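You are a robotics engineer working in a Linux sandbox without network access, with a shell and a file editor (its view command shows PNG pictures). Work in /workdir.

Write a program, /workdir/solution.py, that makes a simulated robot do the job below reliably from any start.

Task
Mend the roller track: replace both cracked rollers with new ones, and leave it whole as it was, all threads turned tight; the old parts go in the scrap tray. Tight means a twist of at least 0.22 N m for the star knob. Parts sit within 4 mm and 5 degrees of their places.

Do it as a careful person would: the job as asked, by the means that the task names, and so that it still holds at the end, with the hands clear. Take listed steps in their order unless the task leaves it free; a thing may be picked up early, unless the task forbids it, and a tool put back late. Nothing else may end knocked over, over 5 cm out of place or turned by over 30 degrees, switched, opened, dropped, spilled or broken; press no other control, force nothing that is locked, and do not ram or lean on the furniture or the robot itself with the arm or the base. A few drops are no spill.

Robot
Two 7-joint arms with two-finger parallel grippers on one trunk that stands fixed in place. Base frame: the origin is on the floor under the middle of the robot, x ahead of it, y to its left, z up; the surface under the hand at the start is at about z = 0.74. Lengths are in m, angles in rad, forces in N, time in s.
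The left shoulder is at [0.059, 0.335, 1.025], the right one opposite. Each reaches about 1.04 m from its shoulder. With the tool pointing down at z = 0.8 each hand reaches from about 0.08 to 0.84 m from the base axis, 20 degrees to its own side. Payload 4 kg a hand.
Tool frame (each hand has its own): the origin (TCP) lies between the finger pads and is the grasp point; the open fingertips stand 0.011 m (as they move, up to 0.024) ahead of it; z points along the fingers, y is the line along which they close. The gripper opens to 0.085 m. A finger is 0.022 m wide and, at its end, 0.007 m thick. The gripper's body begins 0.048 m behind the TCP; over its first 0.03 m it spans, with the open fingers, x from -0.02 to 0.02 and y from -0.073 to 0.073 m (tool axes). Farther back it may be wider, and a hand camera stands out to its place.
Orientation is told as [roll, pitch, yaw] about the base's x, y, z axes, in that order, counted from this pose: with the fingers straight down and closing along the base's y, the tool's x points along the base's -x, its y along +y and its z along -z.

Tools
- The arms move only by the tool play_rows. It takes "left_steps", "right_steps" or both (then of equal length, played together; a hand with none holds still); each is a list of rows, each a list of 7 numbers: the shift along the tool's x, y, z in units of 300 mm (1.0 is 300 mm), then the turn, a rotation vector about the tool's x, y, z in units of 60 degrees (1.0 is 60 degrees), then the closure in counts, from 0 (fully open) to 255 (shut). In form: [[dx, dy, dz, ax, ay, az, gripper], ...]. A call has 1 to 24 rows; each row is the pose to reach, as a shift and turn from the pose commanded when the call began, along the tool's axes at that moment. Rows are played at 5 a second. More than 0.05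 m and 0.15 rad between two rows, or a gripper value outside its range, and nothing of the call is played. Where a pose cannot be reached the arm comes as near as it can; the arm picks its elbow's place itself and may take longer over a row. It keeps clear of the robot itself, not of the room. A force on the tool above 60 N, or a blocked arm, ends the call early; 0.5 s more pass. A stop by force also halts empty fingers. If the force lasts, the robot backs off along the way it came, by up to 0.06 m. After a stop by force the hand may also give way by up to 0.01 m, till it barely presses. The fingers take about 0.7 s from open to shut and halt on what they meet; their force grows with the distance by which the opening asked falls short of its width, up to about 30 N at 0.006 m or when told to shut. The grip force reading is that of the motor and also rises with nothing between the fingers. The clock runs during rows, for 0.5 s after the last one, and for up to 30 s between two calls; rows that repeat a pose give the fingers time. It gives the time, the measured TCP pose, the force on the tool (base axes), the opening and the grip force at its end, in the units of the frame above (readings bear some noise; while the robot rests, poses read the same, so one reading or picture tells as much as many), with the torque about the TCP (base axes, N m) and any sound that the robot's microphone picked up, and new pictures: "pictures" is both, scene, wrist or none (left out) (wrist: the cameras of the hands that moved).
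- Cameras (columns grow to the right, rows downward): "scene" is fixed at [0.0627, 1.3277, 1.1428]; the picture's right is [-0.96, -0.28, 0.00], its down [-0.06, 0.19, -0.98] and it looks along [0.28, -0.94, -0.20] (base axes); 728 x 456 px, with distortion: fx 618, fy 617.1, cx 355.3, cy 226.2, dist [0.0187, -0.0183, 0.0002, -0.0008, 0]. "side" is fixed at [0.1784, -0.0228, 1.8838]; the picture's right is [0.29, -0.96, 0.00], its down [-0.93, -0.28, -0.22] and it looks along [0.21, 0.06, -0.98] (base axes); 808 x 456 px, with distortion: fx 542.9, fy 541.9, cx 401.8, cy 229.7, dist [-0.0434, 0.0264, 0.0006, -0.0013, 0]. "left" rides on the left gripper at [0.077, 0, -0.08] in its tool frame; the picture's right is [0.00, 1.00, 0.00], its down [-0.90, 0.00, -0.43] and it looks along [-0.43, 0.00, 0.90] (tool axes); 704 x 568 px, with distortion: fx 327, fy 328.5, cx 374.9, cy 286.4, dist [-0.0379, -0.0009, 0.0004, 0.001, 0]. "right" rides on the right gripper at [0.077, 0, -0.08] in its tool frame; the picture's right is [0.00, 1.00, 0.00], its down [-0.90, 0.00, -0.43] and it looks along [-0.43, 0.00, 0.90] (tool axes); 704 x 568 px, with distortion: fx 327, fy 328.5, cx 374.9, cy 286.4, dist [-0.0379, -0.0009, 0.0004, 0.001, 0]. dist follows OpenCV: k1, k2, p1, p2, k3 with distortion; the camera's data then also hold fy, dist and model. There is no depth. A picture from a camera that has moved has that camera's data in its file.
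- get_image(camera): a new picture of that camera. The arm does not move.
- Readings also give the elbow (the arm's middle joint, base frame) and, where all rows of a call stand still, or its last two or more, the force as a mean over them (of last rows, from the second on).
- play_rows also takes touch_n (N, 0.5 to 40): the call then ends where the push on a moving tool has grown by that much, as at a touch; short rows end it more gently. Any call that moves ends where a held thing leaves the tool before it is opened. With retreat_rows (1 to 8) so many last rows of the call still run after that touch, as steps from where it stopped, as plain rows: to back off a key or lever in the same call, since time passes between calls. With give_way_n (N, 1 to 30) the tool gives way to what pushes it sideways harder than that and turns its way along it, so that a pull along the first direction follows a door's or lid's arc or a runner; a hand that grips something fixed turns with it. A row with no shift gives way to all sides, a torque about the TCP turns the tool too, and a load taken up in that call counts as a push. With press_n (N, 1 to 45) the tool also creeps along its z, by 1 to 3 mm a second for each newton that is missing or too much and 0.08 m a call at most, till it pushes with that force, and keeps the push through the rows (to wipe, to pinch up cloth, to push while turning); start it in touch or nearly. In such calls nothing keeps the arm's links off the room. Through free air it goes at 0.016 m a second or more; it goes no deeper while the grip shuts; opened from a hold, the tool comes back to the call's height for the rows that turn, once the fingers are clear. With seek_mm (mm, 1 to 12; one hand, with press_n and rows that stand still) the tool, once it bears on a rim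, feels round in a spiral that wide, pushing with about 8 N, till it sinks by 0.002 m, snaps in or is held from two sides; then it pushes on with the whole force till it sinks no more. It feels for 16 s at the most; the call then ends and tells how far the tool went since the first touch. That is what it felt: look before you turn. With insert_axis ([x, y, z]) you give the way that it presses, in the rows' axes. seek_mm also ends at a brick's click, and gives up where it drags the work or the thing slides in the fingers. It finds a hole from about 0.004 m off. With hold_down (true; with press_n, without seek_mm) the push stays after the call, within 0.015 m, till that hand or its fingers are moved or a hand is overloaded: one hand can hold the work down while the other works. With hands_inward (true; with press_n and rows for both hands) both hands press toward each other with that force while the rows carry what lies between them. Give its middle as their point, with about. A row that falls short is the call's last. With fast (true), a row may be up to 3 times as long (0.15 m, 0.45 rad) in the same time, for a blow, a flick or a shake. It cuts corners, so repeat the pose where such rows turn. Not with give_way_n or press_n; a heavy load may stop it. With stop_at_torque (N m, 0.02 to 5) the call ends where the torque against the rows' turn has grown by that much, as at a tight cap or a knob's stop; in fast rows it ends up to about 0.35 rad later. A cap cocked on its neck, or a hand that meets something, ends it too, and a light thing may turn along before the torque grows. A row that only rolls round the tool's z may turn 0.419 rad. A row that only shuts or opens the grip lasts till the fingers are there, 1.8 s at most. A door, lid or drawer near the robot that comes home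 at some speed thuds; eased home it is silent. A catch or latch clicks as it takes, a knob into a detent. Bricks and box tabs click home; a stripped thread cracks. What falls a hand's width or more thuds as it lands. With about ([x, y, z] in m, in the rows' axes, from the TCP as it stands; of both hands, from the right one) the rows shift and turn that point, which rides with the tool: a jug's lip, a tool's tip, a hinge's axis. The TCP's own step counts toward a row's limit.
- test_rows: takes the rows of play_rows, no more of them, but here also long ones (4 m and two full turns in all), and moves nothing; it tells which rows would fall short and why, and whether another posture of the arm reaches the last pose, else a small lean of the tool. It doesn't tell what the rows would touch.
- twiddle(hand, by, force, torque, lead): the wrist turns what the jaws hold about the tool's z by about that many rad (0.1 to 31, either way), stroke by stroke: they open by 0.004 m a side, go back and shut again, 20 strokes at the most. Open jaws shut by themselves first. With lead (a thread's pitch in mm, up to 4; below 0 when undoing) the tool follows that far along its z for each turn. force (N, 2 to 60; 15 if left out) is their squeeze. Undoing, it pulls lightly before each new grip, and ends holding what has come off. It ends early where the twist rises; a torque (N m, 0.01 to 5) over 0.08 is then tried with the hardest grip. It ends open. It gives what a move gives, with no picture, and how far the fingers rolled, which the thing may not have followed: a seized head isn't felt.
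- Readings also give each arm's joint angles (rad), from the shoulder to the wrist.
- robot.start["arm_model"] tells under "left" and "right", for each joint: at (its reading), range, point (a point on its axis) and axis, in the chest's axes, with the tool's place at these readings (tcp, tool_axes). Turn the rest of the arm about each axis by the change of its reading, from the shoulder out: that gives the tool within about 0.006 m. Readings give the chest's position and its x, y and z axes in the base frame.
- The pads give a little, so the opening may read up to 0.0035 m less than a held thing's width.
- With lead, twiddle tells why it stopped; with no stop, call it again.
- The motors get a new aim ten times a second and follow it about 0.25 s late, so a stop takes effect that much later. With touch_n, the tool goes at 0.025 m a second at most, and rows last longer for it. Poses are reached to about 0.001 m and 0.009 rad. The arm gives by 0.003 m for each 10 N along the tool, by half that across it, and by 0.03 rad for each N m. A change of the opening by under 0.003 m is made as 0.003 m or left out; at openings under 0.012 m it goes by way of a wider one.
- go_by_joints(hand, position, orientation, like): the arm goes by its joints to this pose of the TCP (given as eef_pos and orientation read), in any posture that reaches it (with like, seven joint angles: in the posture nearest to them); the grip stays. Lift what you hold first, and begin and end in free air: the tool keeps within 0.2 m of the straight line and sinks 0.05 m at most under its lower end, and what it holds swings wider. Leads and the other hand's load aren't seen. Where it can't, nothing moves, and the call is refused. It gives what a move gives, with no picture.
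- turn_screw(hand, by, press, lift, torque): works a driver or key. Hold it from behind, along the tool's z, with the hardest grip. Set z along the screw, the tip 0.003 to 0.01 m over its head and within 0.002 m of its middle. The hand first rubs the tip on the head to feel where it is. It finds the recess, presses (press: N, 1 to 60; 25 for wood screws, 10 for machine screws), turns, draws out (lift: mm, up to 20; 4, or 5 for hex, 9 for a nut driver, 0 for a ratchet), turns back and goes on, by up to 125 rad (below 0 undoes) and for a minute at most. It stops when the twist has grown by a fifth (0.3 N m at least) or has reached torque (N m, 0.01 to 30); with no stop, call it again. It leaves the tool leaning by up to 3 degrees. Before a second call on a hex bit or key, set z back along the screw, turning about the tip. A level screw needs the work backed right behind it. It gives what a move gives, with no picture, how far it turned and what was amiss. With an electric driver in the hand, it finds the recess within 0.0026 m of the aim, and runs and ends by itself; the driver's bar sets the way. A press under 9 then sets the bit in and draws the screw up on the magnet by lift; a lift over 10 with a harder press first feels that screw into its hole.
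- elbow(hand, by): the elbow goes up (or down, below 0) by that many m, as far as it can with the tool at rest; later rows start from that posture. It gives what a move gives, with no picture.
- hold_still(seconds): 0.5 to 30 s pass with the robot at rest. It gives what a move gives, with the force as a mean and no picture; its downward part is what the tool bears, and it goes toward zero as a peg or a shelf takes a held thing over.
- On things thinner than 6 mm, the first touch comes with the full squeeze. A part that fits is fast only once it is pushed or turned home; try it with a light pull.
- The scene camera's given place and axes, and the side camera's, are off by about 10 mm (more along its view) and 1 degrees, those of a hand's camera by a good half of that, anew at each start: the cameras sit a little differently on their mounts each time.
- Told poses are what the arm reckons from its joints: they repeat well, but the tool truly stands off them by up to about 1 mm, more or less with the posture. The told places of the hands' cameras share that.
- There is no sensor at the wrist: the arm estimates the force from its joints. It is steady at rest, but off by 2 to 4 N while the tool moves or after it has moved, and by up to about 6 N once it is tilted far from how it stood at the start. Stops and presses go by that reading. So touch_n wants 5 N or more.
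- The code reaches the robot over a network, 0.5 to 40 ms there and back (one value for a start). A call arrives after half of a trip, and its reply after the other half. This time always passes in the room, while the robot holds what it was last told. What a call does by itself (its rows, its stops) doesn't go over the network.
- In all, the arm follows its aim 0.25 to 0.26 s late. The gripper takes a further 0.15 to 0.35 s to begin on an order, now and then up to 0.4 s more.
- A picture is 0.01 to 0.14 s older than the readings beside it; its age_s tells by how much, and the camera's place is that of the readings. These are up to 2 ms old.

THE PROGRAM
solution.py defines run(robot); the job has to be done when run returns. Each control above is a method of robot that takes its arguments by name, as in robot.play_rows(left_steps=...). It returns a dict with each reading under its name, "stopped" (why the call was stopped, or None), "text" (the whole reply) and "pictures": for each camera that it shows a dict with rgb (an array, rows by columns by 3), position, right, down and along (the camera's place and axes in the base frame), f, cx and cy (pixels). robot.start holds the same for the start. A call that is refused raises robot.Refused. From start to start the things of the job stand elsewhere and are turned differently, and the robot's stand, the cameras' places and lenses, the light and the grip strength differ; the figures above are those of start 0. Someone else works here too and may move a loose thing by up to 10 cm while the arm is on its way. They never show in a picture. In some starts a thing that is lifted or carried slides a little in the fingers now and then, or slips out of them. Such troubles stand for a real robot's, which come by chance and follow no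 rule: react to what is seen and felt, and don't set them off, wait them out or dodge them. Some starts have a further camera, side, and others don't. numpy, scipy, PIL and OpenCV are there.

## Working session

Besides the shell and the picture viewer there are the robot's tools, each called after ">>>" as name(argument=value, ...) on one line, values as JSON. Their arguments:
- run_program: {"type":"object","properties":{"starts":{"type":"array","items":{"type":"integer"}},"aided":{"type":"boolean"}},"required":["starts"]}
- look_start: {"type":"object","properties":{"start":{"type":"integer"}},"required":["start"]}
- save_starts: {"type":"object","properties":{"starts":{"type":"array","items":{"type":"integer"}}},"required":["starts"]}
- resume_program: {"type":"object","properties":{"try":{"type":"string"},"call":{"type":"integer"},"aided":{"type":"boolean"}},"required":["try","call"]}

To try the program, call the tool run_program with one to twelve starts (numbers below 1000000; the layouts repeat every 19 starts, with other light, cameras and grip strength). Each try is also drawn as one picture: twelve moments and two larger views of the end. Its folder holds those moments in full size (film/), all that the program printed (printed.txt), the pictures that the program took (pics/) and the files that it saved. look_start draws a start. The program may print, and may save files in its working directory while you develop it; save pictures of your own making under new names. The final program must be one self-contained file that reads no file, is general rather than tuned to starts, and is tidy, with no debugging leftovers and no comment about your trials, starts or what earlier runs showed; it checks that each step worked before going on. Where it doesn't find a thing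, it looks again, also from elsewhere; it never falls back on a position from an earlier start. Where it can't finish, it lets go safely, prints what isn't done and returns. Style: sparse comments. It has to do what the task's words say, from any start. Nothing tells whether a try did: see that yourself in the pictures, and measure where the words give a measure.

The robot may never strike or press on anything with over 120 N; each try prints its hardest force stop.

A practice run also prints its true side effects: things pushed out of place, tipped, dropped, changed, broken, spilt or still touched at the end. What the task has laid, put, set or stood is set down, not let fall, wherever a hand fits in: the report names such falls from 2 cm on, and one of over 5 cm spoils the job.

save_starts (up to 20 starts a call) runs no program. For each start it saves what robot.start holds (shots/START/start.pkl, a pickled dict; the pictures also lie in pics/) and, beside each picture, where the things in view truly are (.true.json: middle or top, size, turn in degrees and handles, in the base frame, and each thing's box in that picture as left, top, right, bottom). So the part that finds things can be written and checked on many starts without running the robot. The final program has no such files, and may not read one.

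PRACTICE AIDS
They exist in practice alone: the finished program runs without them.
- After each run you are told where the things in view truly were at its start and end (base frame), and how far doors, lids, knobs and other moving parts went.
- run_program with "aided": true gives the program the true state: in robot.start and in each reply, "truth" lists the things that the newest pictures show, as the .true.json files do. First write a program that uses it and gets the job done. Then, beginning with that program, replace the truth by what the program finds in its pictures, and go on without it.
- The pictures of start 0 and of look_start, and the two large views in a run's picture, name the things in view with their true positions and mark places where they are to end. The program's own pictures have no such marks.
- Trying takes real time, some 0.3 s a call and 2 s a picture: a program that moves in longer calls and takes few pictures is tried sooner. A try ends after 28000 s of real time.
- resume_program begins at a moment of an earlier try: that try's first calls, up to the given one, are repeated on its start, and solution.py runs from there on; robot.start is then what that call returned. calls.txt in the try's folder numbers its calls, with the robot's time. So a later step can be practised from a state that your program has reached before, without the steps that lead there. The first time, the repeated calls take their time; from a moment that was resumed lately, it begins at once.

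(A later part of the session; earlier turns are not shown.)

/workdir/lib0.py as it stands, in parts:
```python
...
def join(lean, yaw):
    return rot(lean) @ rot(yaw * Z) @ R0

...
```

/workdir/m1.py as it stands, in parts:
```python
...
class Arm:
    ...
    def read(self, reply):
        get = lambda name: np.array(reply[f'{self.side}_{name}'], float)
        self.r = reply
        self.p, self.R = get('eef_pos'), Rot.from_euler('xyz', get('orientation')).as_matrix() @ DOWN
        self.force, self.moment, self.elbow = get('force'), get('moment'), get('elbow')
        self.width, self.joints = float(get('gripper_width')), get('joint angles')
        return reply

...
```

View /workdir/pics/t.png

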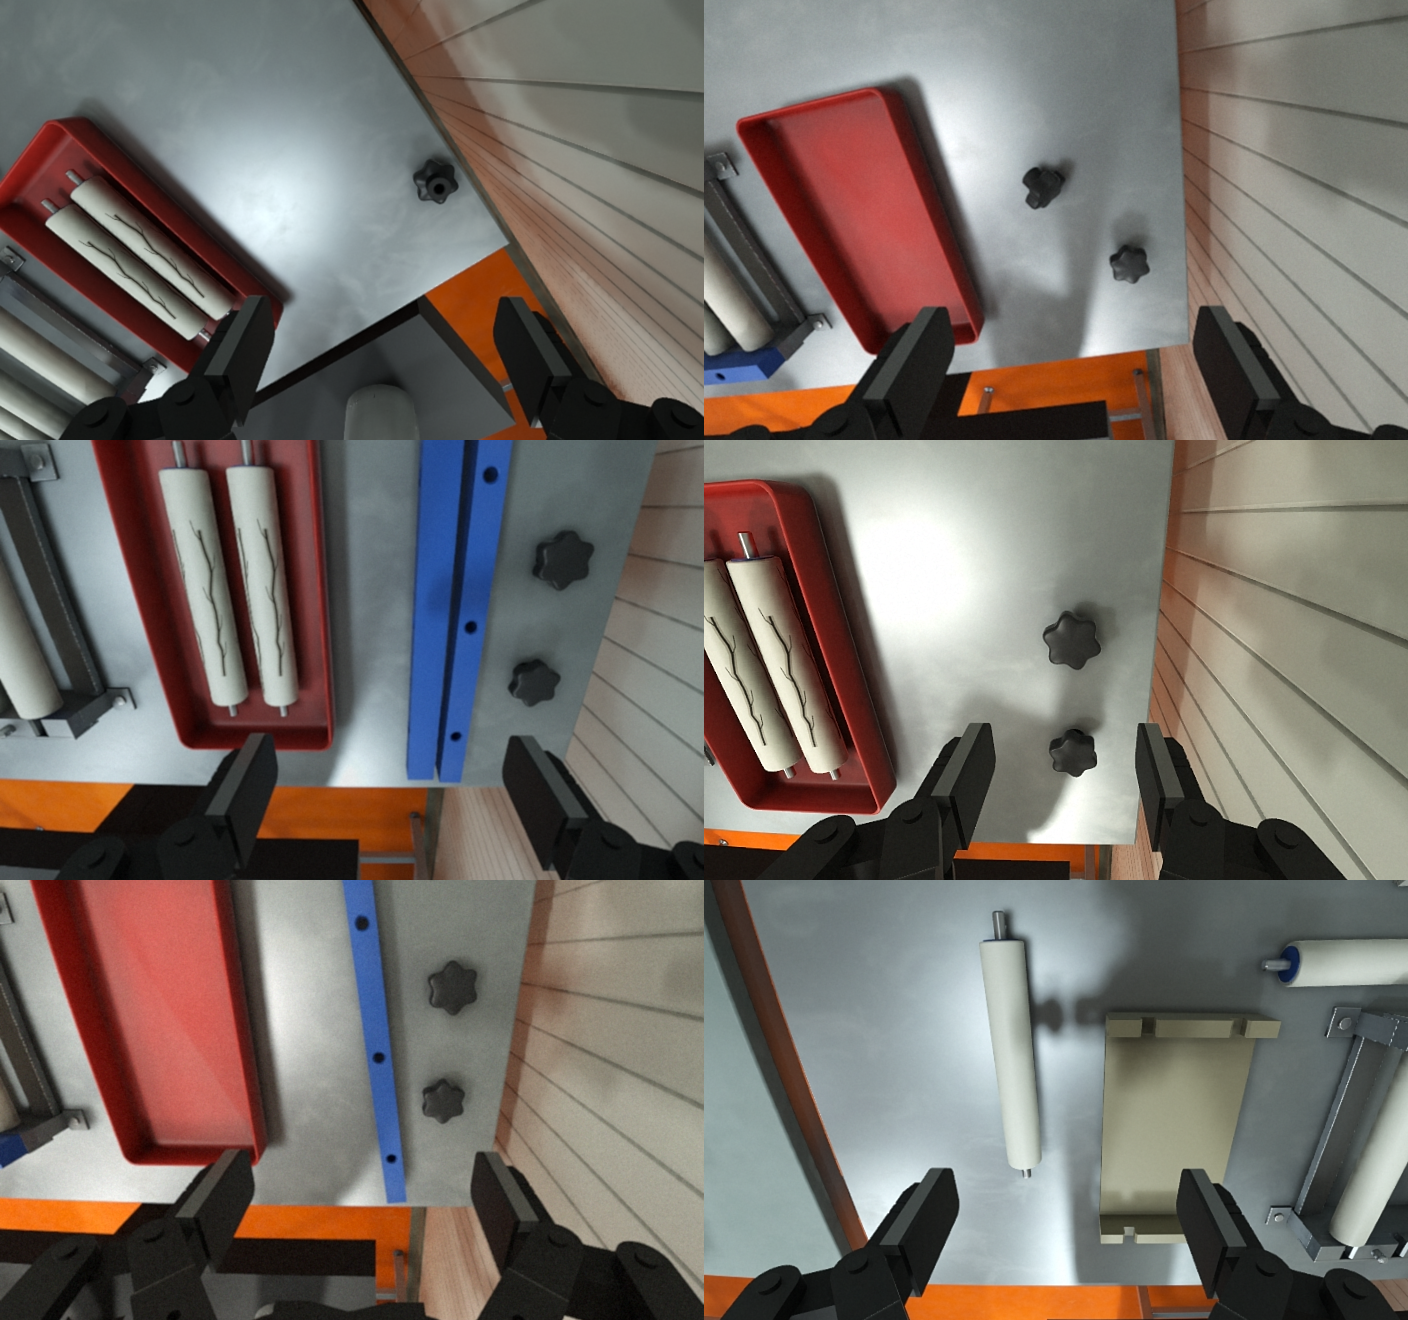

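```bash
cd /workdir && cat > src/10_base.py <<'E'
"""Mends the roller track: knobs and rails off, cracked rollers out, new ones in, rails and knobs back on."""
import itertools

import cv2
import numpy as np
from scipy.optimize import least_squares
from scipy.spatial.transform import Rotation

X, Y, Z = np.eye(3)
DEG = np.pi / 180
TABLE = 0.74


def rot(vector):
    return Rotation.from_rotvec(vector).as_matrix()


def rotvec(R):
    return Rotation.from_matrix(R).as_rotvec()


def norm(v):
    return np.linalg.norm(v, axis=-1)


def unit(v):
    return v / (norm(v)[..., None] + 1e-12)


def wrap(angle, period=2 * np.pi):
    return (angle + period / 2) % period - period / 2


def heading(v):
    return np.arctan2(v[1], v[0])


def tip(a, b):
    """The rotation vector of the shortest turn from direction a to direction b."""
    axis = np.cross(a, b)
    return unit(axis) * np.arctan2(norm(axis), a @ b)


class Pose:
    def __init__(self, p=np.zeros(3), R=np.eye(3)):
        self.p, self.R = np.array(p, float), R

    def __call__(self, points):
        return points @ self.R.T + self.p

    def __matmul__(self, other):
        return Pose(self(other.p), self.R @ other.R)

    def __add__(self, shift):
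        return Pose(self.p + shift, self.R)

    @property
    def inv(self):
        return Pose(-self.p @ self.R, self.R.T)

    def nudged(self, twist):
        return self @ Pose(twist[:3], rot(twist[3:]))


def level(p, yaw=0.0):
    return Pose(p, rot(yaw * Z))
E
cat > src/20_vision.py <<'E'


# ---------------------------------------------------------------- shapes and pictures

def box(half, centre=(0, 0, 0)):
    return np.array(list(itertools.product((-1, 1), repeat=3))) * half + centre


def circle(radius, centre, count=24):
    a = np.arange(count) * 2 * np.pi / count
    return np.c_[radius * np.cos(a), radius * np.sin(a), 0 * a] + centre


def drum(radius, low, high, x=0.0, y=0.0, count=24):
    return np.vstack([circle(radius, (x, y, low), count), circle(radius, (x, y, high), count)])


MOUNT = Pose([0.077, 0, -0.08], rot(-25.5 * DEG * Y) @ rot(90 * DEG * Z))


def fingertip(width):
    """How far the fingertips stand ahead of the TCP."""
    return np.interp(width, (0.0, 0.03, 0.05, 0.07, 0.085), (0.024, 0.0228, 0.021, 0.016, 0.011))


class View:
    """A picture of a hand camera with the pose it was taken from."""

    def __init__(self, picture, tcp, width, eye):
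        self.rgb = picture['rgb'].astype(np.float32)
        self.focus, self.centre = np.array([picture['f'], picture['fy']]), np.array([picture['cx'], picture['cy']])
        self.dist, self.tcp, self.width, self.eye = picture['dist'], tcp, width, eye
        self.update()

    def update(self):
        self.camera = self.tcp @ self.eye.mount
        self.clear = np.zeros(self.rgb.shape[:2], np.uint8)
        self.clear[4:-4, 4:-4] = 1
        inner, end = self.width / 2 - 0.001, fingertip(self.width)
        finger = box((0.012, 0.0065, 0.02), (0, inner + 0.0065, end - 0.019))
        link = np.vstack([box((0.015, 0.008, 0.001), (0, inner + 0.014, end - 0.02)), box((0.021, 0.035, 0.001), (0, 0.045, -0.04))])
        for part in (finger, link, finger * (1, -1, 1), link * (1, -1, 1), box((0.028, 0.06, 0.001), (0, 0, -0.042))):
            cv2.fillConvexPoly(self.clear, cv2.convexHull(self.project(self.tcp(part)).astype(np.int32)), 0)
        self.clear[500:, 150:-100] = 0

    def project(self, points, camera=None):
        c = (camera or self.camera).inv(points)
        x, y = (np.clip(c[..., i] / np.maximum(c[..., 2], 1e-3), -1.8, 1.8) for i in (0, 1))
        k1, k2, p1, p2, k3 = self.dist
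        r2 = np.minimum(x * x + y * y, 3)
        g = 1 + r2 * (k1 + r2 * (k2 + r2 * k3))
        bent = x * g + 2 * p1 * x * y + p2 * (r2 + 2 * x * x), y * g + p1 * (r2 + 2 * y * y) + 2 * p2 * x * y
        return np.stack(bent, -1) * self.focus + self.centre

    def sample(self, uv, image=None):
        uv = uv.astype(np.float32).reshape(len(uv), -1, 2)
        return cv2.remap(self.rgb if image is None else image, uv, None, cv2.INTER_LINEAR)

    def sees(self, uv):
        return self.sample(uv, self.clear).reshape(uv.shape[:-1]) > 0


class Eye:
    def __init__(self):
        self.mount, self.cream = MOUNT, np.full(3, 200.0)
E
cat > dev.py <<'E'
import glob, pickle, sys, time
exec(''.join(open(f).read() for f in sorted(glob.glob('/workdir/src/[0-9]*.py'))))
from PIL import Image
np.set_printoptions(suppress=True, linewidth=200, precision=2)
def load(run, s):
    c, log = pickle.load(open(f'/workdir/runs/{run}_start{s}/log.pkl', 'rb'))
    return c, log
def mkview(l, eye):
    return View(l['pic'], Pose(l['p'], l['R']), l['w'], eye)
def save(ims, cols, scale=1):
    ims = [np.clip(i, 0, 255).astype(np.uint8) for i in ims]
    ims = [np.dstack([i] * 3) if i.ndim == 2 else i for i in ims]
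    while len(ims) % cols: ims.append(ims[0] * 0)
    W = np.vstack([np.hstack(ims[i:i + cols]) for i in range(0, len(ims), cols)])
    if scale != 1: W = cv2.resize(W, None, fx=scale, fy=scale, interpolation=cv2.INTER_AREA if scale < 1 else cv2.INTER_CUBIC)
    Image.fromarray(W).save('/workdir/pics/t.png')
E
python3 - <<'E'
exec(open('/workdir/dev.py').read())
c,log=load('013',25)
print(MOUNT.R.T, [(i,l['tag'],l['side'][0]) for i,l in enumerate(log)][14:50])
ims=[]
for tag in ('cal','knob on','lifted star knob','pre guide rail','carried guide rail','carried roller'):
    l=[l for l in log if l['tag']==tag][-1]
    v=mkview(l,Eye()); im=v.rgb.copy(); im=255*(im/255)**0.6
    im[(v.clear>0)&(cv2.erode(v.clear,np.ones((3,3)))==0)]=(0,255,0); ims.append(im)
save(ims,3,0.7)
E
```

```text
[[ 0.    1.    0.  ]
 [-0.9   0.   -0.43]
 [-0.43  0.    0.9 ]] [(14, 'tray', 'r'), (15, 'knob on', 'r'), (16, 'lifted star knob', 'r'), (17, 'carried star knob', 'r'), (18, 'put star knob', 'r'), (19, 'knob on', 'r'), (20, 'lifted star knob', 'r'), (21, 'carried star knob', 'r'), (22, 'put star knob', 'r'), (23, 'pre guide rail', 'r'), (24, 'pre guide rail', 'r'), (25, 'lifted guide rail', 'r'), (26, 'carried guide rail', 'r'), (27, 'put guide rail', 'r'), (28, 'pre guide rail', 'r'), (29, 'pre guide rail', 'r'), (30, 'lifted guide rail', 'r'), (31, 'carried guide rail', 'r'), (32, 'put guide rail', 'r'), (33, 'parked', 'r'), (34, 'pre cracked roller', 'r'), (35, 'pre cracked roller', 'r'), (36, 'lifted cracked roller', 'r'), (37, 'carried cracked roller', 'r'), (38, 'put cracked roller', 'r'), (39, 'pre cracked roller', 'r'), (40, 'pre cracked roller', 'r'), (41, 'lifted cracked roller', 'r'), (42, 'carried cracked roller', 'r'), (43, 'put cracked roller', 'r'), (44, 'spares', 'l'), (45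, 'pre roller', 'l'), (46, 'pre roller', 'l'), (47, 'lifted roller', 'l'), (48, 'carried roller', 'l'), (49, 'put roller', 'l')]
```

View /workdir/pics/t.png

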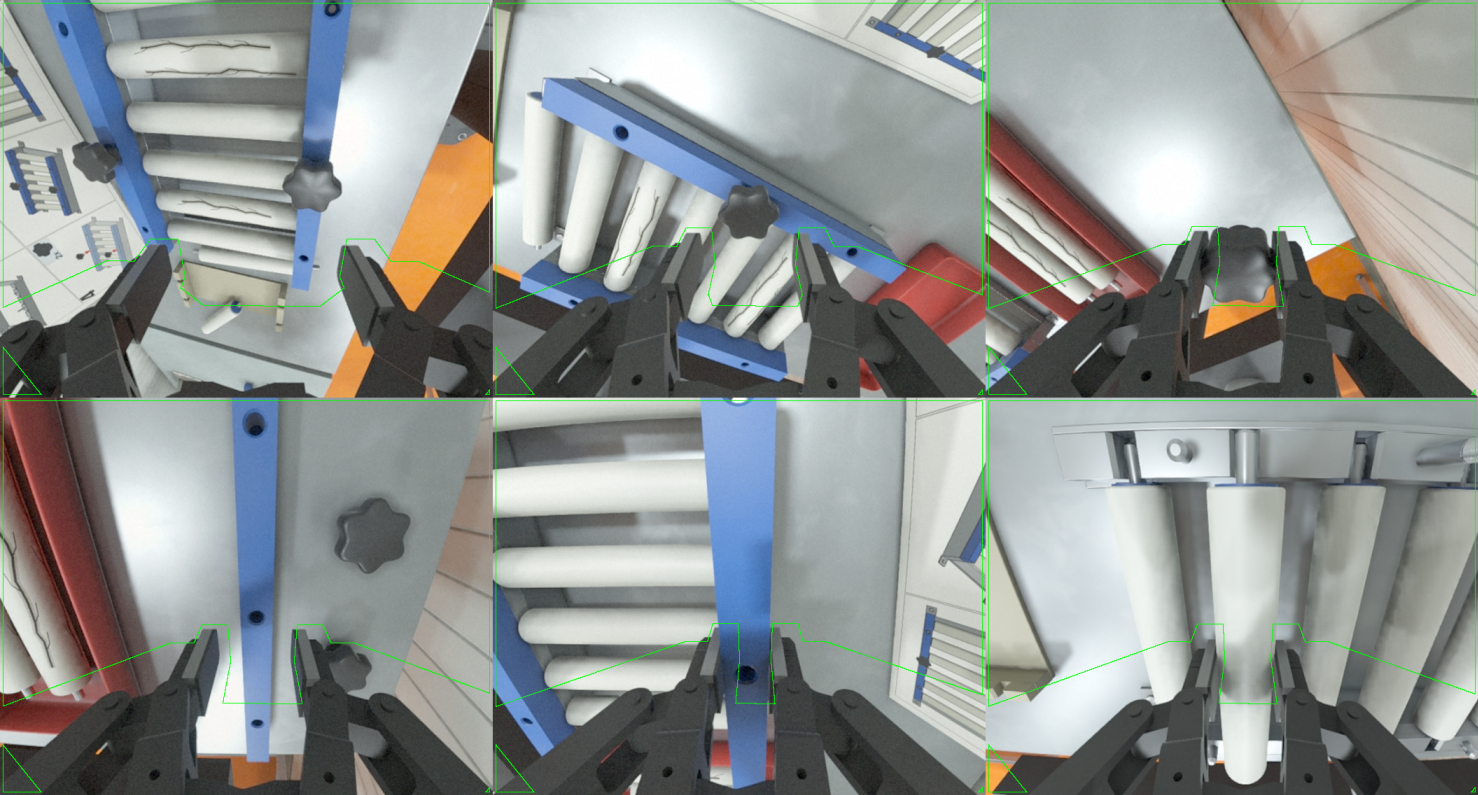

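```bash
cd /workdir && python3 - <<'E'
s=open('src/20_vision.py').read()
a=s.index("        link = np.vstack"); b=s.index("    def project")
s=s[:a]+'''        link = np.vstack([box((0.013, 0.01, 0.001), (0, inner + 0.01, end - 0.034)), box((0.019, 0.028, 0.001), (0, 0.047, -0.052))])
        for part in (finger, link, finger * (1, -1, 1), link * (1, -1, 1)):
            cv2.fillConvexPoly(self.clear, cv2.convexHull(self.project(self.tcp(part)).astype(np.int32)), 0)
        self.clear[510:] = 0

'''+s[b:]
open('src/20_vision.py','w').write(s)
E
python3 - <<'E'
exec(open('/workdir/dev.py').read())
ims=[]
for s in (20,21,22,23,24,25,26,29,31,32):
    c,log=load('013',s)
    for side in ('left','right'):
        V=[(l,mkview(l,Eye())) for l in log if l['side']==side]
        P=np.array([c+[x,(k-2.5)*.052,0.795] for k in (0,2,3,5) for x in np.linspace(-.06,.06,20)])
        px=np.vstack([v.sample(v.project(P))[:,0][v.sees(v.project(P))] for l,v in V if l['tag']=='cal'])
        px=px[px.max(1)<250]
        cream=np.median(px,0)
        def feat(px):
            L=np.log((px+6)/(cream+6)); return np.stack([L.mean(-1),(L[...,0]+L[...,1])/2-L[...,2],L[...,0]-L[...,1]],-1)
        out={}
        for l,v in V:
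            if l['tag'].startswith(('lifted','carried')): continue
            for t in l['truth']:
                a=np.radians(t['yaw']+(0 if 'rail' in t['name'] else 90)); d=np.array([np.cos(a),np.sin(a),0]); n=t['name']
                if 'centre' not in t: continue
                cc=np.array(t['centre'])
                if n=='roller' and cc[2]<0.775: P=cc+np.linspace(-.05,.05,12)[:,None]*d
                elif n=='star knob': P=circle(0.009,cc+[0,0,0.008],12)
                elif n=='guide rail': P=cc+np.linspace(.04,.09,12)[:,None]*d+[0,0,.013]
                elif n=='scrap tray': P=cc+np.linspace(-.1,.1,12)[:,None]*d+[0,0.055,0]
                else: continue
                uv=v.project(P); ok=v.sees(uv)
                if ok.sum()>6: out.setdefault(n,[]).append(feat(np.median(v.sample(uv)[:,0][ok],0)))
            P=c+np.array([[x,y,0.74] for x in (-.17,.17) for y in (-.3,.5,-.58)]); uv=v.project(P); ok=v.sees(uv)
            for p in v.sample(uv,cv2.blur(v.rgb,(5,5)))[:,0][ok]: out.setdefault('table',[]).append(feat(p))
        print(s,side[0],cream.astype(int),*[f"{n[:6]} {' '.join('%.2f..%.2f'%tuple(np.percentile(np.array(o)[:,i],(8,92))) for i in ((0,1) if n!='scrap tray' else (1,2)))} |" for n,o in sorted(out.items()) if side=='right' or n in('roller','table')])
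E
```

```text
20 l [200 224 226] roller -0.08..0.15 0.01..0.06 | table -0.49..0.11 -0.07..0.00 |
20 r [209 223 221] guide  -1.01..-0.56 -0.91..-0.64 | roller -0.41..-0.16 0.01..0.01 | scrap  0.45..0.74 0.92..1.30 | star k -1.64..-1.03 -0.09..-0.04 | table -1.37..-0.04 -0.08..0.50 |
21 l [184 190 182] roller -0.57..0.12 -0.01..0.03 | table -0.59..-0.10 -0.08..-0.04 |
21 r [179 188 180] guide  -1.25..-0.65 -0.91..-0.59 | roller -0.31..0.16 -0.01..0.03 | scrap  0.59..0.84 1.05..1.46 | star k -1.72..-1.10 -0.07..-0.03 | table -1.47..-0.17 -0.07..0.30 |
22 l [180 188 182] roller -0.66..0.02 -0.81..0.03 | table -0.60..0.00 -0.07..-0.04 |
22 r [186 194 187] guide  -1.16..-0.67 -0.88..-0.69 | roller -0.61..-0.02 -0.52..0.02 | scrap  0.46..0.76 0.90..1.34 | star k -1.57..-0.86 -0.08..-0.05 | table -1.20..-0.07 -0.07..0.38 |
23 l [202 216 216] roller -0.12..0.11 0.00..0.02 | table -0.64..0.13 -0.06..0.00 |
23 r [215 216 206] guide  -1.23..-0.73 -0.90..-0.76 | roller -1.11..-0.11 0.01..0.04 | scrap  0.51..0.74 0.98..1.31 | star k -1.62..-0.89 -0.08..-0.04 | table -0.87..-0.22 -0.07..-0.02 |
24 l [208 220 215] roller -0.15..0.06 -0.00..0.02 | table -0.66..-0.01 -0.07..-0.05 |
24 r [184 195 190] guide  -0.90..-0.47 -0.91..-0.33 | roller -0.34..0.08 -0.00..0.02 | scrap  0.54..0.86 1.07..1.51 | star k -1.55..-0.92 -0.08..-0.05 | table -1.64..-0.36 -0.07..0.54 |
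25 l [195 203 197] roller -0.23..0.12 0.00..0.02 | table -0.58..0.17 -0.07..-0.03 |
25 r [202 209 199] guide  -0.96..-0.52 -0.90..-0.70 | roller -0.24..-0.01 0.00..0.01 | scrap  0.44..0.67 0.88..1.23 | star k -1.94..-0.94 -0.08..-0.02 | table -0.84..-0.11 -0.08..0.18 |
26 l [189 194 185] roller -0.09..0.20 -0.01..0.02 | table -0.59..0.16 -0.08..-0.04 |
26 r [174 180 173] guide  -0.97..-0.44 -0.92..-0.59 | roller -0.51..0.15 -0.01..0.02 | scrap  0.43..0.70 0.88..1.28 | star k -1.74..-1.07 -0.10..-0.05 | table -1.65..0.22 -0.08..0.66 |
29 l [212 225 222] roller -0.21..0.10 -0.01..0.00 | table -0.56..-0.11 -0.10..-0.08 |
29 r [211 226 229] guide  -1.07..-0.55 -0.92..-0.74 | roller -0.42..-0.22 -0.01..0.01 | scrap  0.35..0.66 0.79..1.23 | star k -1.74..-0.88 -0.13..-0.07 | table -0.76..-0.15 -0.10..-0.02 |
31 l [227 229 211] roller -0.24..0.07 -0.01..0.03 | table -0.70..-0.06 -0.07..-0.02 |
31 r [222 220 199] guide  -0.93..-0.52 -0.89..-0.69 | roller -0.87..-0.05 0.01..0.06 | scrap  0.46..0.72 0.85..1.26 | star k -1.81..-1.01 -0.05..0.00 | table -1.70..0.02 -0.07..0.63 |
32 l [213 214 199] roller 0.01..0.13 -0.01..0.00 | table -0.59..-0.11 -0.06..-0.02 |
32 r [216 211 195] guide  -1.15..-0.66 -0.84..-0.21 | roller -0.21..0.09 -0.02..0.04 | scrap  0.56..0.84 1.02..1.39 | star k -1.60..-0.80 -0.04..0.01 | table -1.87..-0.23 -0.06..0.07 |
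```

```bash
cd /workdir && python3 - <<'E'
s=open('src/20_vision.py').read()
a=s.index("class Eye:")
s=s[:a]+'''class Eye:
    """What is known of one hand camera: its mount and the colour that a roller has in it."""

    def __init__(self):
        self.mount, self.cream = MOUNT, np.full(3, 200.0)


def ramp(value, zero, one):
    return np.clip((value - zero) / (one - zero), 0, 1)


def likeness(colour, rgb, eye):
    """How much each pixel looks like the colour, from 0 to 1."""
    r, g, b = np.moveaxis(np.log((rgb + 6) / (eye.cream + 6)), -1, 0)
    light, yellow, red = (r + g + b) / 3, (r + g) / 2 - b, r - g
    if colour == 'blue':
        return ramp(yellow, -0.2, -0.45) * ramp(light, -2.3, -1.9)
    if colour == 'red':
        return ramp(red, 0.35, 0.65) * ramp(red - yellow, 0, 0.2)
    if colour == 'black':
        return ramp(light, -0.6, -1.1) * ramp(abs(yellow + 0.06), 0.4, 0.2)
    return ramp(yellow, -0.05, -0.015) * ramp(yellow, 0.12, 0.08) * ramp(light, -1.4, -0.8) * ramp(rgb.min(-1), 254, 246)


class Shape:
    """A union of convex pieces of one colour, with round holes (centre, radius) in faces across its z."""

    def __init__(self, colour, pieces, holes=()):
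        self.colour, self.pieces, self.holes = colour, pieces, holes

    def outline(self, view, pose):
        """Points of the silhouette in the shape's frame, and its direction at each."""
        in_tool, eye = view.tcp.inv @ pose, view.eye.mount.p

        def flat(points):
            rays = in_tool(points) - eye
            return rays[:, :2] / np.maximum(rays[:, 2:], 0.01)

        rings = [piece[cv2.convexHull(np.float32(flat(piece)), returnPoints=False)[:, 0]] for piece in self.pieces]
        lines = []
        for ring in rings:
            sides = np.roll(ring, -1, 0) - ring
            ends = np.r_[0, np.cumsum(norm(sides))]
            at = np.linspace(0, ends[-1], int(np.clip(ends[-1] / 0.002, 40, 200)), endpoint=False) + 1e-4
            k = np.searchsorted(ends, at) - 1
            points = ring[k] + unit(sides[k]) * (at - ends[k])[:, None]
            keep = np.ones(len(points), bool)
            for other in (flat(r) for r in rings if r is not ring):
                edge, to = np.roll(other, -1, 0) - other, flat(points)[:, None] - other
                keep &= (edge[:, 0] * to[..., 1] - edge[:, 1] * to[..., 0]).min(1) < -1e-6
            lines.append((points[keep], unit(sides[k])[keep]))
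        for centre, radius in self.holes:
            facing = unit(in_tool.inv(eye) - centre)[2] * np.sign(centre[2])
            if facing > 0.5:
                rim = circle(radius, 0, 16)
                lines.append((rim + centre, unit(np.cross(rim, Z)) * -np.sign(centre[2])))
        return tuple(np.vstack(part) for part in zip(*lines))

    def edges(self, view, pose, reach):
        """For each visible silhouette point the nearby edge: points, pixels, normals, and whether one was found."""
        points, along = self.outline(view, pose)
        uv = view.project(pose(points))
        along = unit(view.project(pose(points + 1e-4 * along)) - uv)
        out = np.c_[along[:, 1], -along[:, 0]]
        seen = view.sees(uv - 3 * out) & view.sees(uv + 3 * out)
        points, uv, along, out = points[seen], uv[seen], along[seen], out[seen]
        if not len(points):
            return points, uv, out, seen[seen]
        s = np.arange(-reach - 4, reach + 4.1, 0.5)
        line = uv[:, None] + s[:, None] * out[:, None]
        rgb = np.mean([view.sample(line + k * along[:, None]) for k in (-2, -1, 0, 1, 2)], 0)
        like = likeness(self.colour, (rgb[:, :-4] + rgb[:, 2:-2] + rgb[:, 4:]) / 3, view.eye)
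        step = norm(rgb[:, 10:-6] - rgb[:, 6:-10]) / (norm(rgb[:, 8:-8]) + 60)
        strength = np.sqrt(step) * like[:, :-12] * (1.3 - like[:, 12:]) * view.sees(line)[:, 8:-8]
        rows = np.arange(len(points))
        k = np.argmax(strength * np.exp(-0.5 * (s[8:-8] / (reach + 1)) ** 2), 1)
        window = rgb[rows[:, None], k[:, None] + np.arange(3, 14)]
        slope = np.maximum(np.diff((window * (window[:, -1:] - window[:, :1])).sum(2), axis=1), 0) ** 2
        offset = s[k + 8] + slope @ np.arange(-2.25, 2.3, 0.5) / (slope.sum(1) + 1e-9)
        return points, uv + offset[:, None] * out, out, (strength[rows, k] > 0.04) & (step[rows, k] > 0.025)

    def match(self, views, pose):
        """The share of the visible silhouette that lies on edges."""
        hits = []
        for view in views:
            points, uv, out, found = self.edges(view, pose, 4)
            hits += list(found & (abs(((view.project(pose(points)) - uv) * out).sum(1)) < 1.5))
        return sum(hits) / (len(hits) + 5)

    def fit(self, views, pose, doubt, reaches=(16, 8, 4, 3)):
        """The pose at which the silhouette lies best on the edges; doubt bounds each part of the twist."""
        twist = np.zeros(6)
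        for reach in reaches:
            edges = [self.edges(view, pose.nudged(twist * doubt), reach) for view in views]

            def misfit(t):
                at = pose.nudged(t * doubt)
                gaps = [((v.project(at(p[ok])) - uv[ok]) * out[ok]).sum(1) for v, (p, uv, out, ok) in zip(views, edges)]
                return np.r_[soften(np.concatenate(gaps), reach), 2 * t]

            twist = least_squares(misfit, twist, max_nfev=12).x
        return pose.nudged(twist * doubt)


def soften(gaps, reach):
    scale = reach / 5
    return np.sign(gaps) * np.sqrt(np.log1p((gaps / scale) ** 2))


def star_bar(turn, tip=0.0201, valley=0.0162, low=0.002, high=0.0135):
    a = np.array([-30, -12, -6, 0, 6, 12, 30]) * DEG
    radius = (tip + valley) / 2 + (tip - valley) / 2 * np.cos(6 * a)
    lobe = np.c_[radius * np.cos(a + turn), radius * np.sin(a + turn), 0 * a]
    return np.vstack([sign * lobe + z * Z for sign in (-1, 1) for z in (low, high)])


ROLLER_RADIUS, RAIL_HALF, KNOB_HALF = 0.0145, np.array([0.16, 0.0105, 0.013]), 0.0145
ROLLER = Shape('cream', [drum(ROLLER_RADIUS, -0.088, 0.088, count=48)[:, (2, 0, 1)]])
RAIL = Shape('blue', [box(RAIL_HALF)], [(np.array([x, 0, z]), 0.004) for x in (-0.104, 0, 0.104) for z in (-0.012, 0.012)])
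KNOB = Shape('black', [star_bar(k * 60 * DEG) for k in range(3)] + [drum(0.0095, -KNOB_HALF, 0.003)])
'''
open('src/20_vision.py','w').write(s)
E
cat >> dev.py <<'E'
def draw(v, shape, pose, reach=4, size=None, zoom=1):
    im = cv2.resize(255 * (v.rgb / 255) ** 0.7, None, fx=zoom, fy=zoom, interpolation=cv2.INTER_CUBIC)
    p, uv, out, ok = shape.edges(v, pose, reach)
    z = lambda a: tuple(((a + .5) * zoom - .5).round().astype(int).tolist())
    for a, b, o, n in zip(v.project(pose(p)), uv, ok, out):
        cv2.circle(im, z(a), 1 if zoom > 1 else 0, (0, 255, 0) if o else (255, 0, 255), -1)
        if o: cv2.circle(im, z(b), 0, (255, 0, 0), -1)
    if size:
        m = z(v.project(pose.p)); im = cv2.getRectSubPix(im.astype(np.float32), (size * zoom, size * zoom), (float(m[0]), float(m[1])))
    return im
def tpose(t):
    a = np.radians(t['yaw'] + (90 if 'roller' in t['name'] else 0))
    return level(t['centre'], a)
E
cat > t5.py <<'E'
exec(open('/workdir/dev.py').read())
BARE = Shape('blue', [box(RAIL_HALF)])
def calibrate(views, track):
    eye = views[0].eye
    doubt = np.r_[0.008, 0.008, 0.008, 0.02, 0.02, 0.02, 0.02, 0.02, 0.003, 0.03]
    def apply(x):
        x = x * doubt
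        return MOUNT.nudged(x[:6]), track.nudged(np.r_[x[6:9], 0, 0, x[9]])
    seats = [level((s * 0.1, 0, 0.065), 90 * DEG) for s in (-1, 1)]
    x = np.zeros(10)
    for reach in (24, 12, 6, 3):
        at = apply(x)[1]
        edges = [(v, seat, *BARE.edges(v, at @ seat, reach)) for v in views for seat in seats]
        edges = [(v, seat(p[ok]), uv[ok], out[ok]) for v, seat, p, uv, out, found in edges for ok in [found & ((reach > 6) | (p[:, 2] > -0.0129))]]
        def misfit(x):
            mount, at = apply(x)
            return np.r_[soften(np.concatenate([((v.project(at(p), v.tcp @ mount) - uv) * out).sum(1) for v, p, uv, out in edges]), reach), 2 * x]
        x = least_squares(misfit, x, max_nfev=15).x
        eye.mount = apply(x)[0]
        for v in views: v.update()
    return apply(x)[1], x * doubt, [BARE.match(views, apply(x)[1] @ s) for s in seats]
eyes = {}
for s in (20,21,22,23,24,25,26,29,31,32):
    c, log = load('013', s)
    for side in ('left', 'right'):
        t0 = time.time()
        eye = Eye(); V = [mkview(l, eye) for l in log if l['side'] == side and l['tag'] == 'cal']
        eye.cream = np.full(3, 200.)
        tr, x, q = calibrate(V, level(c + [0.006, -0.005, TABLE], 0.01))
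        P = tr(np.array([[x, (k - 2.5) * .052, 0.055] for k in range(6) for x in np.linspace(-.06, .06, 20)]))
        px = np.vstack([v.sample(v.project(P))[:, 0][v.sees(v.project(P))] for v in V]); px = px[px.max(1) < 250]
        ratio = np.median(px / px.mean(1, keepdims=True), 0); eye.cream = ratio * np.median(px)
        print(s, side, (x[:6] * 1000).round(1), ((tr.p - c - TABLE * Z) * 1000).round(2), (heading(tr.R[:, 0]) * 1000).round(1), np.round(q, 2), round(time.time() - t0, 1))
        eyes[s, side] = (eye.mount.p, eye.mount.R, eye.cream)
pickle.dump(eyes, open('eyes013.pkl', 'wb'))
E
cat >> dev.py <<'E'
def geteye(s, side):
    p, R, cream = pickle.load(open('/workdir/eyes013.pkl', 'rb'))[s, side]
    e = Eye(); e.mount, e.cream = Pose(p, R), cream
    return e
E
python3 t5.py
```

```text
20 left [ 6.4  5.7 -5.9 -2.5 -9.8  3.4] [-0.22 -0.15  1.01] -2.1 [0.82 0.84] 0.5
20 right [ -0.6   1.8   2.7   3.7 -11.5  -9.6] [-1.    0.59 -0.81] 1.6 [0.83 0.83] 0.4
21 left [ 2.5  0.4  8.7 -1.7  6.9  3.6] [ 0.02 -0.93 -0.96] 2.5 [0.85 0.83] 0.4
21 right [-3.3 -2.4 -9.   1.7 -0.5 -1.3] [0.01 0.09 0.4 ] -1.0 [0.79 0.81] 0.4
22 left [ 4.4 -1.1 -8.5 -6.2  0.4 -1.1] [-0.3   0.18 -0.38] -1.1 [0.8  0.83] 0.4
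22 right [ 3.   6.3 -2.8  1.2  5.3  6.9] [-0.19 -0.99  0.18] -0.4 [0.83 0.81] 0.3
23 left [  5.7   2.4 -10.3  -3.4  -1.5   1.2] [-0.15  0.73  0.98] 0.1 [0.81 0.84] 0.5
23 right [ 2.5 -2.6  1.3  9.3 -1.5  3.8] [-0.04  0.31  0.44] 0.8 [0.81 0.82] 0.3
24 left [-3.  -3.7 -6.  -2.3 -3.5 -4.6] [-0.03  0.52 -1.99] 1.6 [0.81 0.83] 0.3
24 right [ -5.2  -1.2  -6.4   0.5  -3.5 -11.9] [0.16 1.53 1.52] 4.4 [0.8  0.84] 0.3
25 left [ 1.3 -6.6 -7.3 -0.8  0.3 -4.2] [-0.41  0.7  -1.06] -2.6 [0.8  0.83] 0.4
25 right [ 5.2  0.5  3.1 -0.6 -7.1 -4.1] [ 0.35  0.08 -2.19] 3.1 [0.83 0.81] 0.3
26 left [-1.6  0.3 -1.3  2.   5.6 -1.1] [-0.09  0.34 -0.78] 0.0 [0.82 0.83] 0.4
26 right [ 2.1 -5.9 -8.4 13.8  8.  -2.9] [-0.08  0.07  0.56] -0.2 [0.79 0.81] 0.3
29 left [  2.4  -1.5 -10.5   0.9  -4.8  -5.6] [-0.06 -0.02  0.17] 2.9 [0.81 0.83] 0.4
29 right [ 0.8  3.1 -3.   3.9  8.1  1.5] [0.09 0.07 0.02] -0.2 [0.8  0.79] 0.3
31 left [ 4.1 -2.2 -0.6 -7.   0.6  6.6] [-0.84  1.   -0.07] -3.9 [0.75 0.84] 0.5
31 right [  6.9  -1.   -0.6  10.3 -10.8  -1.5] [0.61 0.45 0.07] 2.9 [0.78 0.81] 0.4
32 left [ 0.6  4.  -3.1 -8.5 -4.8 -4.3] [-0.33  0.44 -0.12] 1.4 [0.79 0.83] 0.4
32 right [ 5.3  6.6 -9.9  6.6 -3.  -8.3] [-0.07  0.11 -0.08] 0.6 [0.77 0.82] 0.4
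```

```bash
cd /workdir && python3 - <<'E'
s=open('src/20_vision.py').read()
s=s.replace('''                return np.r_[soften(np.concatenate(gaps), reach), 2 * t]

            twist = least_squares(misfit, twist, max_nfev=12).x
''','''                return np.concatenate(gaps)

            twist = solve(misfit, twist, reach / 5)
''')
a=s.index("def soften"); b=s.index("def star_bar")
s=s[:a]+'''def solve(misfit, x, scale):
    """Robust least squares on pixel gaps, linear about x, with a unit prior on x."""
    gaps, steps = misfit(x), np.eye(len(x))
    slopes = np.array([misfit(x + 1e-3 * step) - gaps for step in steps]).T / 1e-3
    change = np.zeros(len(x))
    for width in np.geomspace(5 * scale, scale, 12):
        weighted = slopes.T / (width ** 2 + (gaps + slopes @ change) ** 2)
        change = -np.linalg.solve(weighted @ slopes + 4 * steps, weighted @ gaps + 4 * x)
    return x + change


'''+s[b:]
open('src/20_vision.py','w').write(s)
s=open('t5.py').read()
s=s.replace("return np.r_[soften(np.concatenate([((v.project(at(p), v.tcp @ mount) - uv) * out).sum(1) for v, p, uv, out in edges]), reach), 2 * x]","return np.concatenate([((v.project(at(p), v.tcp @ mount) - uv) * out).sum(1) for v, p, uv, out in edges])")
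s=s.replace("x = least_squares(misfit, x, max_nfev=15).x","x = solve(misfit, x, reach / 5)").replace("(24, 12, 6, 3)","(24, 12, 6, 3, 3)")
s=s.replace("        eyes[s, side]","""        TW = Shape('blue', [box(RAIL_HALF[[1, 0, 2]], (a, 0, 0.065)) for a in (-.1, .1)])
        per = np.array([np.r_[(f := TW.fit([v], tr, np.array([.003, .003, .003, 0, 0, .01]), (4, 3))).p - tr.p, heading(f.R[:, 0]) - heading(tr.R[:, 0])] for v in V]) * 1000
        print('        ', per.std(0).round(2))
        eyes[s, side]""")
open('t5.py','w').write(s)
E
sed -i '/least_squares/d' src/10_base.py; python3 t5.py | paste - - | cut -c1-150
```

```text
20 left [ 6.4  5.7 -5.9 -2.5 -9.8  3.3] [-0.22 -0.14  0.98] -2.0 [0.82 0.84] 0.3	         [0.06 0.28 0.17 0.99]
20 right [ -0.6   1.7   2.7   3.7 -11.5  -9.6] [-1.    0.59 -0.82] 1.6 [0.83 0.83] 0.2	         [0.11 0.36 0.2  1.1 ]
21 left [ 2.5  0.4  8.7 -1.7  6.9  3.6] [ 0.02 -0.93 -0.96] 2.5 [0.85 0.83] 0.2	         [0.05 0.42 0.12 0.79]
21 right [-3.3 -2.4 -9.   1.7 -0.5 -1.4] [0.01 0.09 0.4 ] -0.9 [0.79 0.81] 0.2	         [0.04 0.15 0.17 0.69]
22 left [ 4.4 -1.1 -8.5 -6.2  0.4 -1.1] [-0.3   0.17 -0.38] -1.1 [0.8  0.83] 0.2	         [0.06 0.26 0.14 0.33]
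22 right [ 3.   6.3 -2.8  1.2  5.3  6.9] [-0.19 -0.99  0.18] -0.4 [0.83 0.81] 0.2	         [0.05 0.33 0.25 1.17]
23 left [  5.7   2.4 -10.3  -3.4  -1.5   1.2] [-0.15  0.73  0.98] 0.1 [0.81 0.84] 0.2	         [0.08 0.2  0.17 0.71]
23 right [ 2.5 -2.6  1.3  9.3 -1.4  3.8] [-0.04  0.3   0.44] 0.8 [0.81 0.82] 0.2	         [0.08 0.23 0.28 0.73]
24 left [-3.  -3.7 -6.  -2.3 -3.5 -4.6] [-0.03  0.53 -1.98] 1.6 [0.81 0.83] 0.2	         [0.04 0.38 0.18 0.64]
24 right [ -5.2  -1.2  -6.4   0.5  -3.5 -11.9] [0.16 1.53 1.52] 4.4 [0.8  0.84] 0.2	         [0.05 0.31 0.17 0.79]
25 left [ 1.3 -6.6 -7.3 -0.8  0.3 -4.2] [-0.41  0.68 -1.06] -2.6 [0.8  0.83] 0.2	         [0.06 0.31 0.16 0.61]
25 right [ 5.2  0.5  3.1 -0.6 -7.1 -4.1] [ 0.35  0.1  -2.2 ] 3.0 [0.84 0.81] 0.2	         [0.03 0.71 0.24 1.04]
26 left [-1.6  0.3 -1.3  2.   5.6 -1.1] [-0.09  0.34 -0.77] 0.0 [0.83 0.83] 0.2	         [0.05 0.28 0.18 0.81]
26 right [ 2.1 -5.9 -8.4 13.8  8.  -2.9] [-0.08  0.07  0.57] -0.2 [0.79 0.81] 0.2	         [0.04 0.19 0.07 0.51]
29 left [  2.4  -1.5 -10.5   0.9  -4.8  -5.6] [-0.06 -0.02  0.18] 2.8 [0.81 0.83] 0.2	         [0.06 0.22 0.17 0.54]
29 right [ 0.8  3.1 -3.   3.9  8.1  1.5] [0.09 0.07 0.02] -0.2 [0.8  0.79] 0.2	         [0.07 0.17 0.18 0.7 ]
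31 left [ 4.1 -2.1 -0.5 -6.8  0.6  6.6] [-0.84  1.   -0.08] -3.9 [0.75 0.84] 0.2	         [0.04 0.56 0.38 0.69]
31 right [  7.   -1.   -0.6  10.2 -10.8  -1.5] [0.61 0.45 0.07] 2.9 [0.78 0.81] 0.2	         [0.08 0.49 0.34 0.3 ]
32 left [ 0.5  4.  -3.1 -8.4 -4.8 -4.3] [-0.32  0.44 -0.15] 1.4 [0.79 0.84] 0.2	         [0.15 0.39 0.1  0.62]
32 right [ 5.3  6.6 -9.9  6.7 -2.9 -8.3] [-0.07  0.1  -0.08] 0.7 [0.77 0.82] 0.2	         [0.03 0.3  0.18 0.34]
```

```bash
cd /workdir && cat > t6.py <<'E'
exec(open('/workdir/dev.py').read())
ims=[]
def near(l,name,p):
    return min([t for t in l['truth'] if t['name']==name],key=lambda t:norm(np.array(t['centre'])-p))
D=np.array([.01,.01,.005,.3,.3,.5])
for s,tag,i,tilt in ((25,'pre star knob',1,0),(26,'put star knob',0,0),(20,'knob on',0,0),(21,'lost',0,180),(23,'lost',0,62),(31,'pre star knob',1,62),(29,'carried star knob',2,0),(20,'lifted star knob',0,0)):
    c,log=load('013',s); l=[l for l in log if l['tag']==tag][i]; v=mkview(l,geteye(s,l['side'])); t=near(l,'star knob',l['p'])
    best=None
    for az in (range(0,360,30) if tilt==62 else [0]):
        P=Pose(t['centre'],rot(az*DEG*Z)@rot(tilt*DEG*X)) if tilt==62 else tpose(t)@Pose(R=rot(tilt*DEG*X))
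        f=KNOB.fit([v],P,D*[1,1,.3,.3,.3,1]); q=KNOB.match([v],f)
        if best is None or q>best[0]: best=q,f
    q,f=best
    print(s,tag,round(q,2),((f.p-t['centre'])*1000).round(1),round(np.arccos(f.R[2,2])/DEG,1))
    ims.append(draw(v,KNOB,f,size=120,zoom=3))
for s,tag,i,x in ((25,'pre guide rail',5,0),(25,'pre guide rail',5,.104),(26,'carried guide rail',2,0),(26,'carried guide rail',2,.097)):
    c,log=load('013',s); l=[l for l in log if l['tag']==tag][i]; v=mkview(l,geteye(s,l['side'])); t=near(l,'guide rail',l['p'])
    f=RAIL.fit([v],tpose(t),np.array([.005,.005,.003,.01,.03,.03])); print(s,tag,round(RAIL.match([v],f),2),((f.p-t['centre'])*1000).round(1))
    m=v.project(f(np.array([0,0,.013]))+l['R'][:,0]*x)
    ims.append(cv2.getRectSubPix(draw(v,RAIL,f,zoom=3).astype(np.float32),(360,360),(float(m[0]*3),float(m[1]*3))))
save(ims,4)
E
python3 t6.py
```

```text
25 pre star knob 0.33 [ 0.6 -2.8 -1.3] 2.6
26 put star knob 0.89 [ 0.7 -0.9  1.9] 1.0
20 knob on 0.34 [-3.1 -0.6  0.4] 2.2
21 lost 0.42 [ 1.2 -1.9  0.5] 177.8
23 lost 0.83 [ 0.2  0.4 -0.4] 62.4
31 pre star knob 0.75 [2.1 0.1 0.3] 61.8
29 carried star knob 0.76 [-1.3  0.3 -0.1] 0.4
20 lifted star knob 0.46 [-1.8  1.8 -0.9] 3.0
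25 pre guide rail 0.9 [-0.9  0.3 -2.2]
25 pre guide rail 0.9 [-0.9  0.3 -2.2]
26 carried guide rail 0.77 [-0.2  0.9  0.7]
26 carried guide rail 0.77 [-0.2  0.9  0.7]
```

View /workdir/pics/t.png

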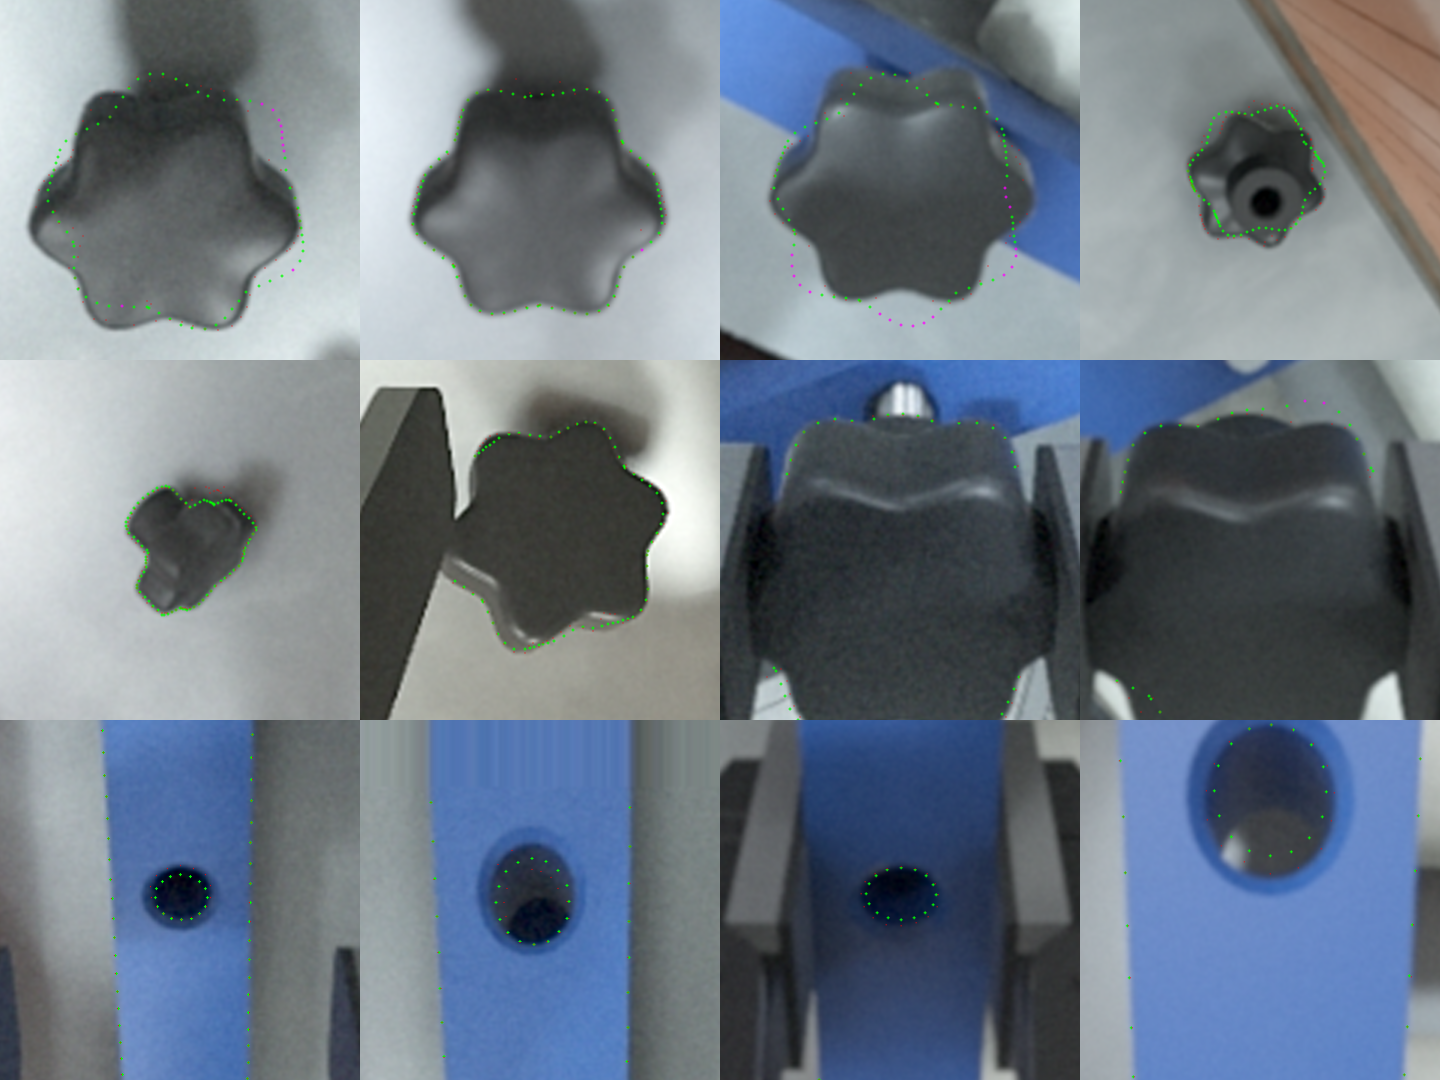

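```bash
cd /workdir && cat > t7.py <<'E'
exec(open('/workdir/dev.py').read())
ims=[]
g=np.arange(-.012,.012,.0001); G=np.stack([*np.meshgrid(g,g,indexing='ij'),np.zeros((len(g),)*2)],-1)
c,log=load('013',26)
for sx in (-.1,.1):
  for sy in (-.104,.104):
    P=c+[sx,sy,0.817]
    V=[mkview(l,geteye(26,l['side'])) for l in log if l['tag'] in('cal','knob on')]
    v=min([v for v in V if v.sees(v.project(P)[None])[0]],key=lambda v:norm(v.camera.p-P)+2*norm((v.camera.p-P)[:2]))
    im=v.sample(v.project(G+P)); im[::50,::5]=255; im[::5,::50]=255; ims.append(im)
for s,i in ((26,5),(26,7),(29,5),(29,7)):
    c,log=load('013',s); l=[l for l in log if l['tag']=='pre guide rail'][i]; v=mkview(l,geteye(s,'right'))
    t=min([t for t in l['truth'] if t['name']=='guide rail'],key=lambda t:norm(np.array(t['centre'])-l['p']))
    f=Shape('blue',[box(RAIL_HALF)]).fit([v],tpose(t),np.array([.005,.005,.0003,.001,.003,.03]))
    im=v.sample(v.project(f(G+[0.104*np.sign(f.R[:,0]@l['R'][:,0]),0,.012]))); im[::50,::5]=255; im[::5,::50]=255; ims.append(im)
save(ims,4,1.2)
for half in (0.087,0.088,0.089):
    R=Shape('cream',[drum(ROLLER_RADIUS,-half,half,count=48)[:,(2,0,1)]]); e=[]
    for s in (20,25,26,29,31):
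        c,log=load('013',s)
        for l in log:
            if l['tag'] in('carried roller','lifted roller','lifted cracked roller','carried cracked roller'):
                v=mkview(l,geteye(s,l['side'])); t=min([t for t in l['truth'] if 'roller' in t['name']],key=lambda t:norm(np.array(t['centre'])-l['p']))
                f=R.fit([v],v.tcp+0.013*v.tcp.R[:,2],np.array([.005,.0005,.004,0,.05,.003]))
                e.append([*(v.tcp.R.T@(f.p-t['centre'])*1000),R.match([v],f),abs(f.R[2,0])/DEG-min(t['tilt'],180-t['tilt'],key=abs) if t['tilt']<8 else 0])
    e=np.array(e); print(half,e.mean(0),e.std(0),e.min(0),e.max(0))
E
python3 t7.py
```

```text
0.087 [ 0.28 -0.05 -3.37  0.9  -0.09] [0.6  0.51 1.2  0.03 0.51] [-1.13 -0.93 -5.08  0.8  -1.1 ] [1.68 0.88 0.87 0.94 0.73]
0.088 [-0.72 -0.05 -3.37  0.91 -0.1 ] [0.6  0.51 1.21 0.03 0.5 ] [-2.13 -0.94 -5.06  0.83 -1.05] [0.7  0.87 0.97 0.93 0.61]
0.089 [-1.72 -0.05 -3.38  0.91 -0.1 ] [0.6  0.51 1.21 0.02 0.5 ] [-3.13 -0.93 -5.08  0.83 -1.07] [-0.3   0.87  1.    0.93  0.75]
```

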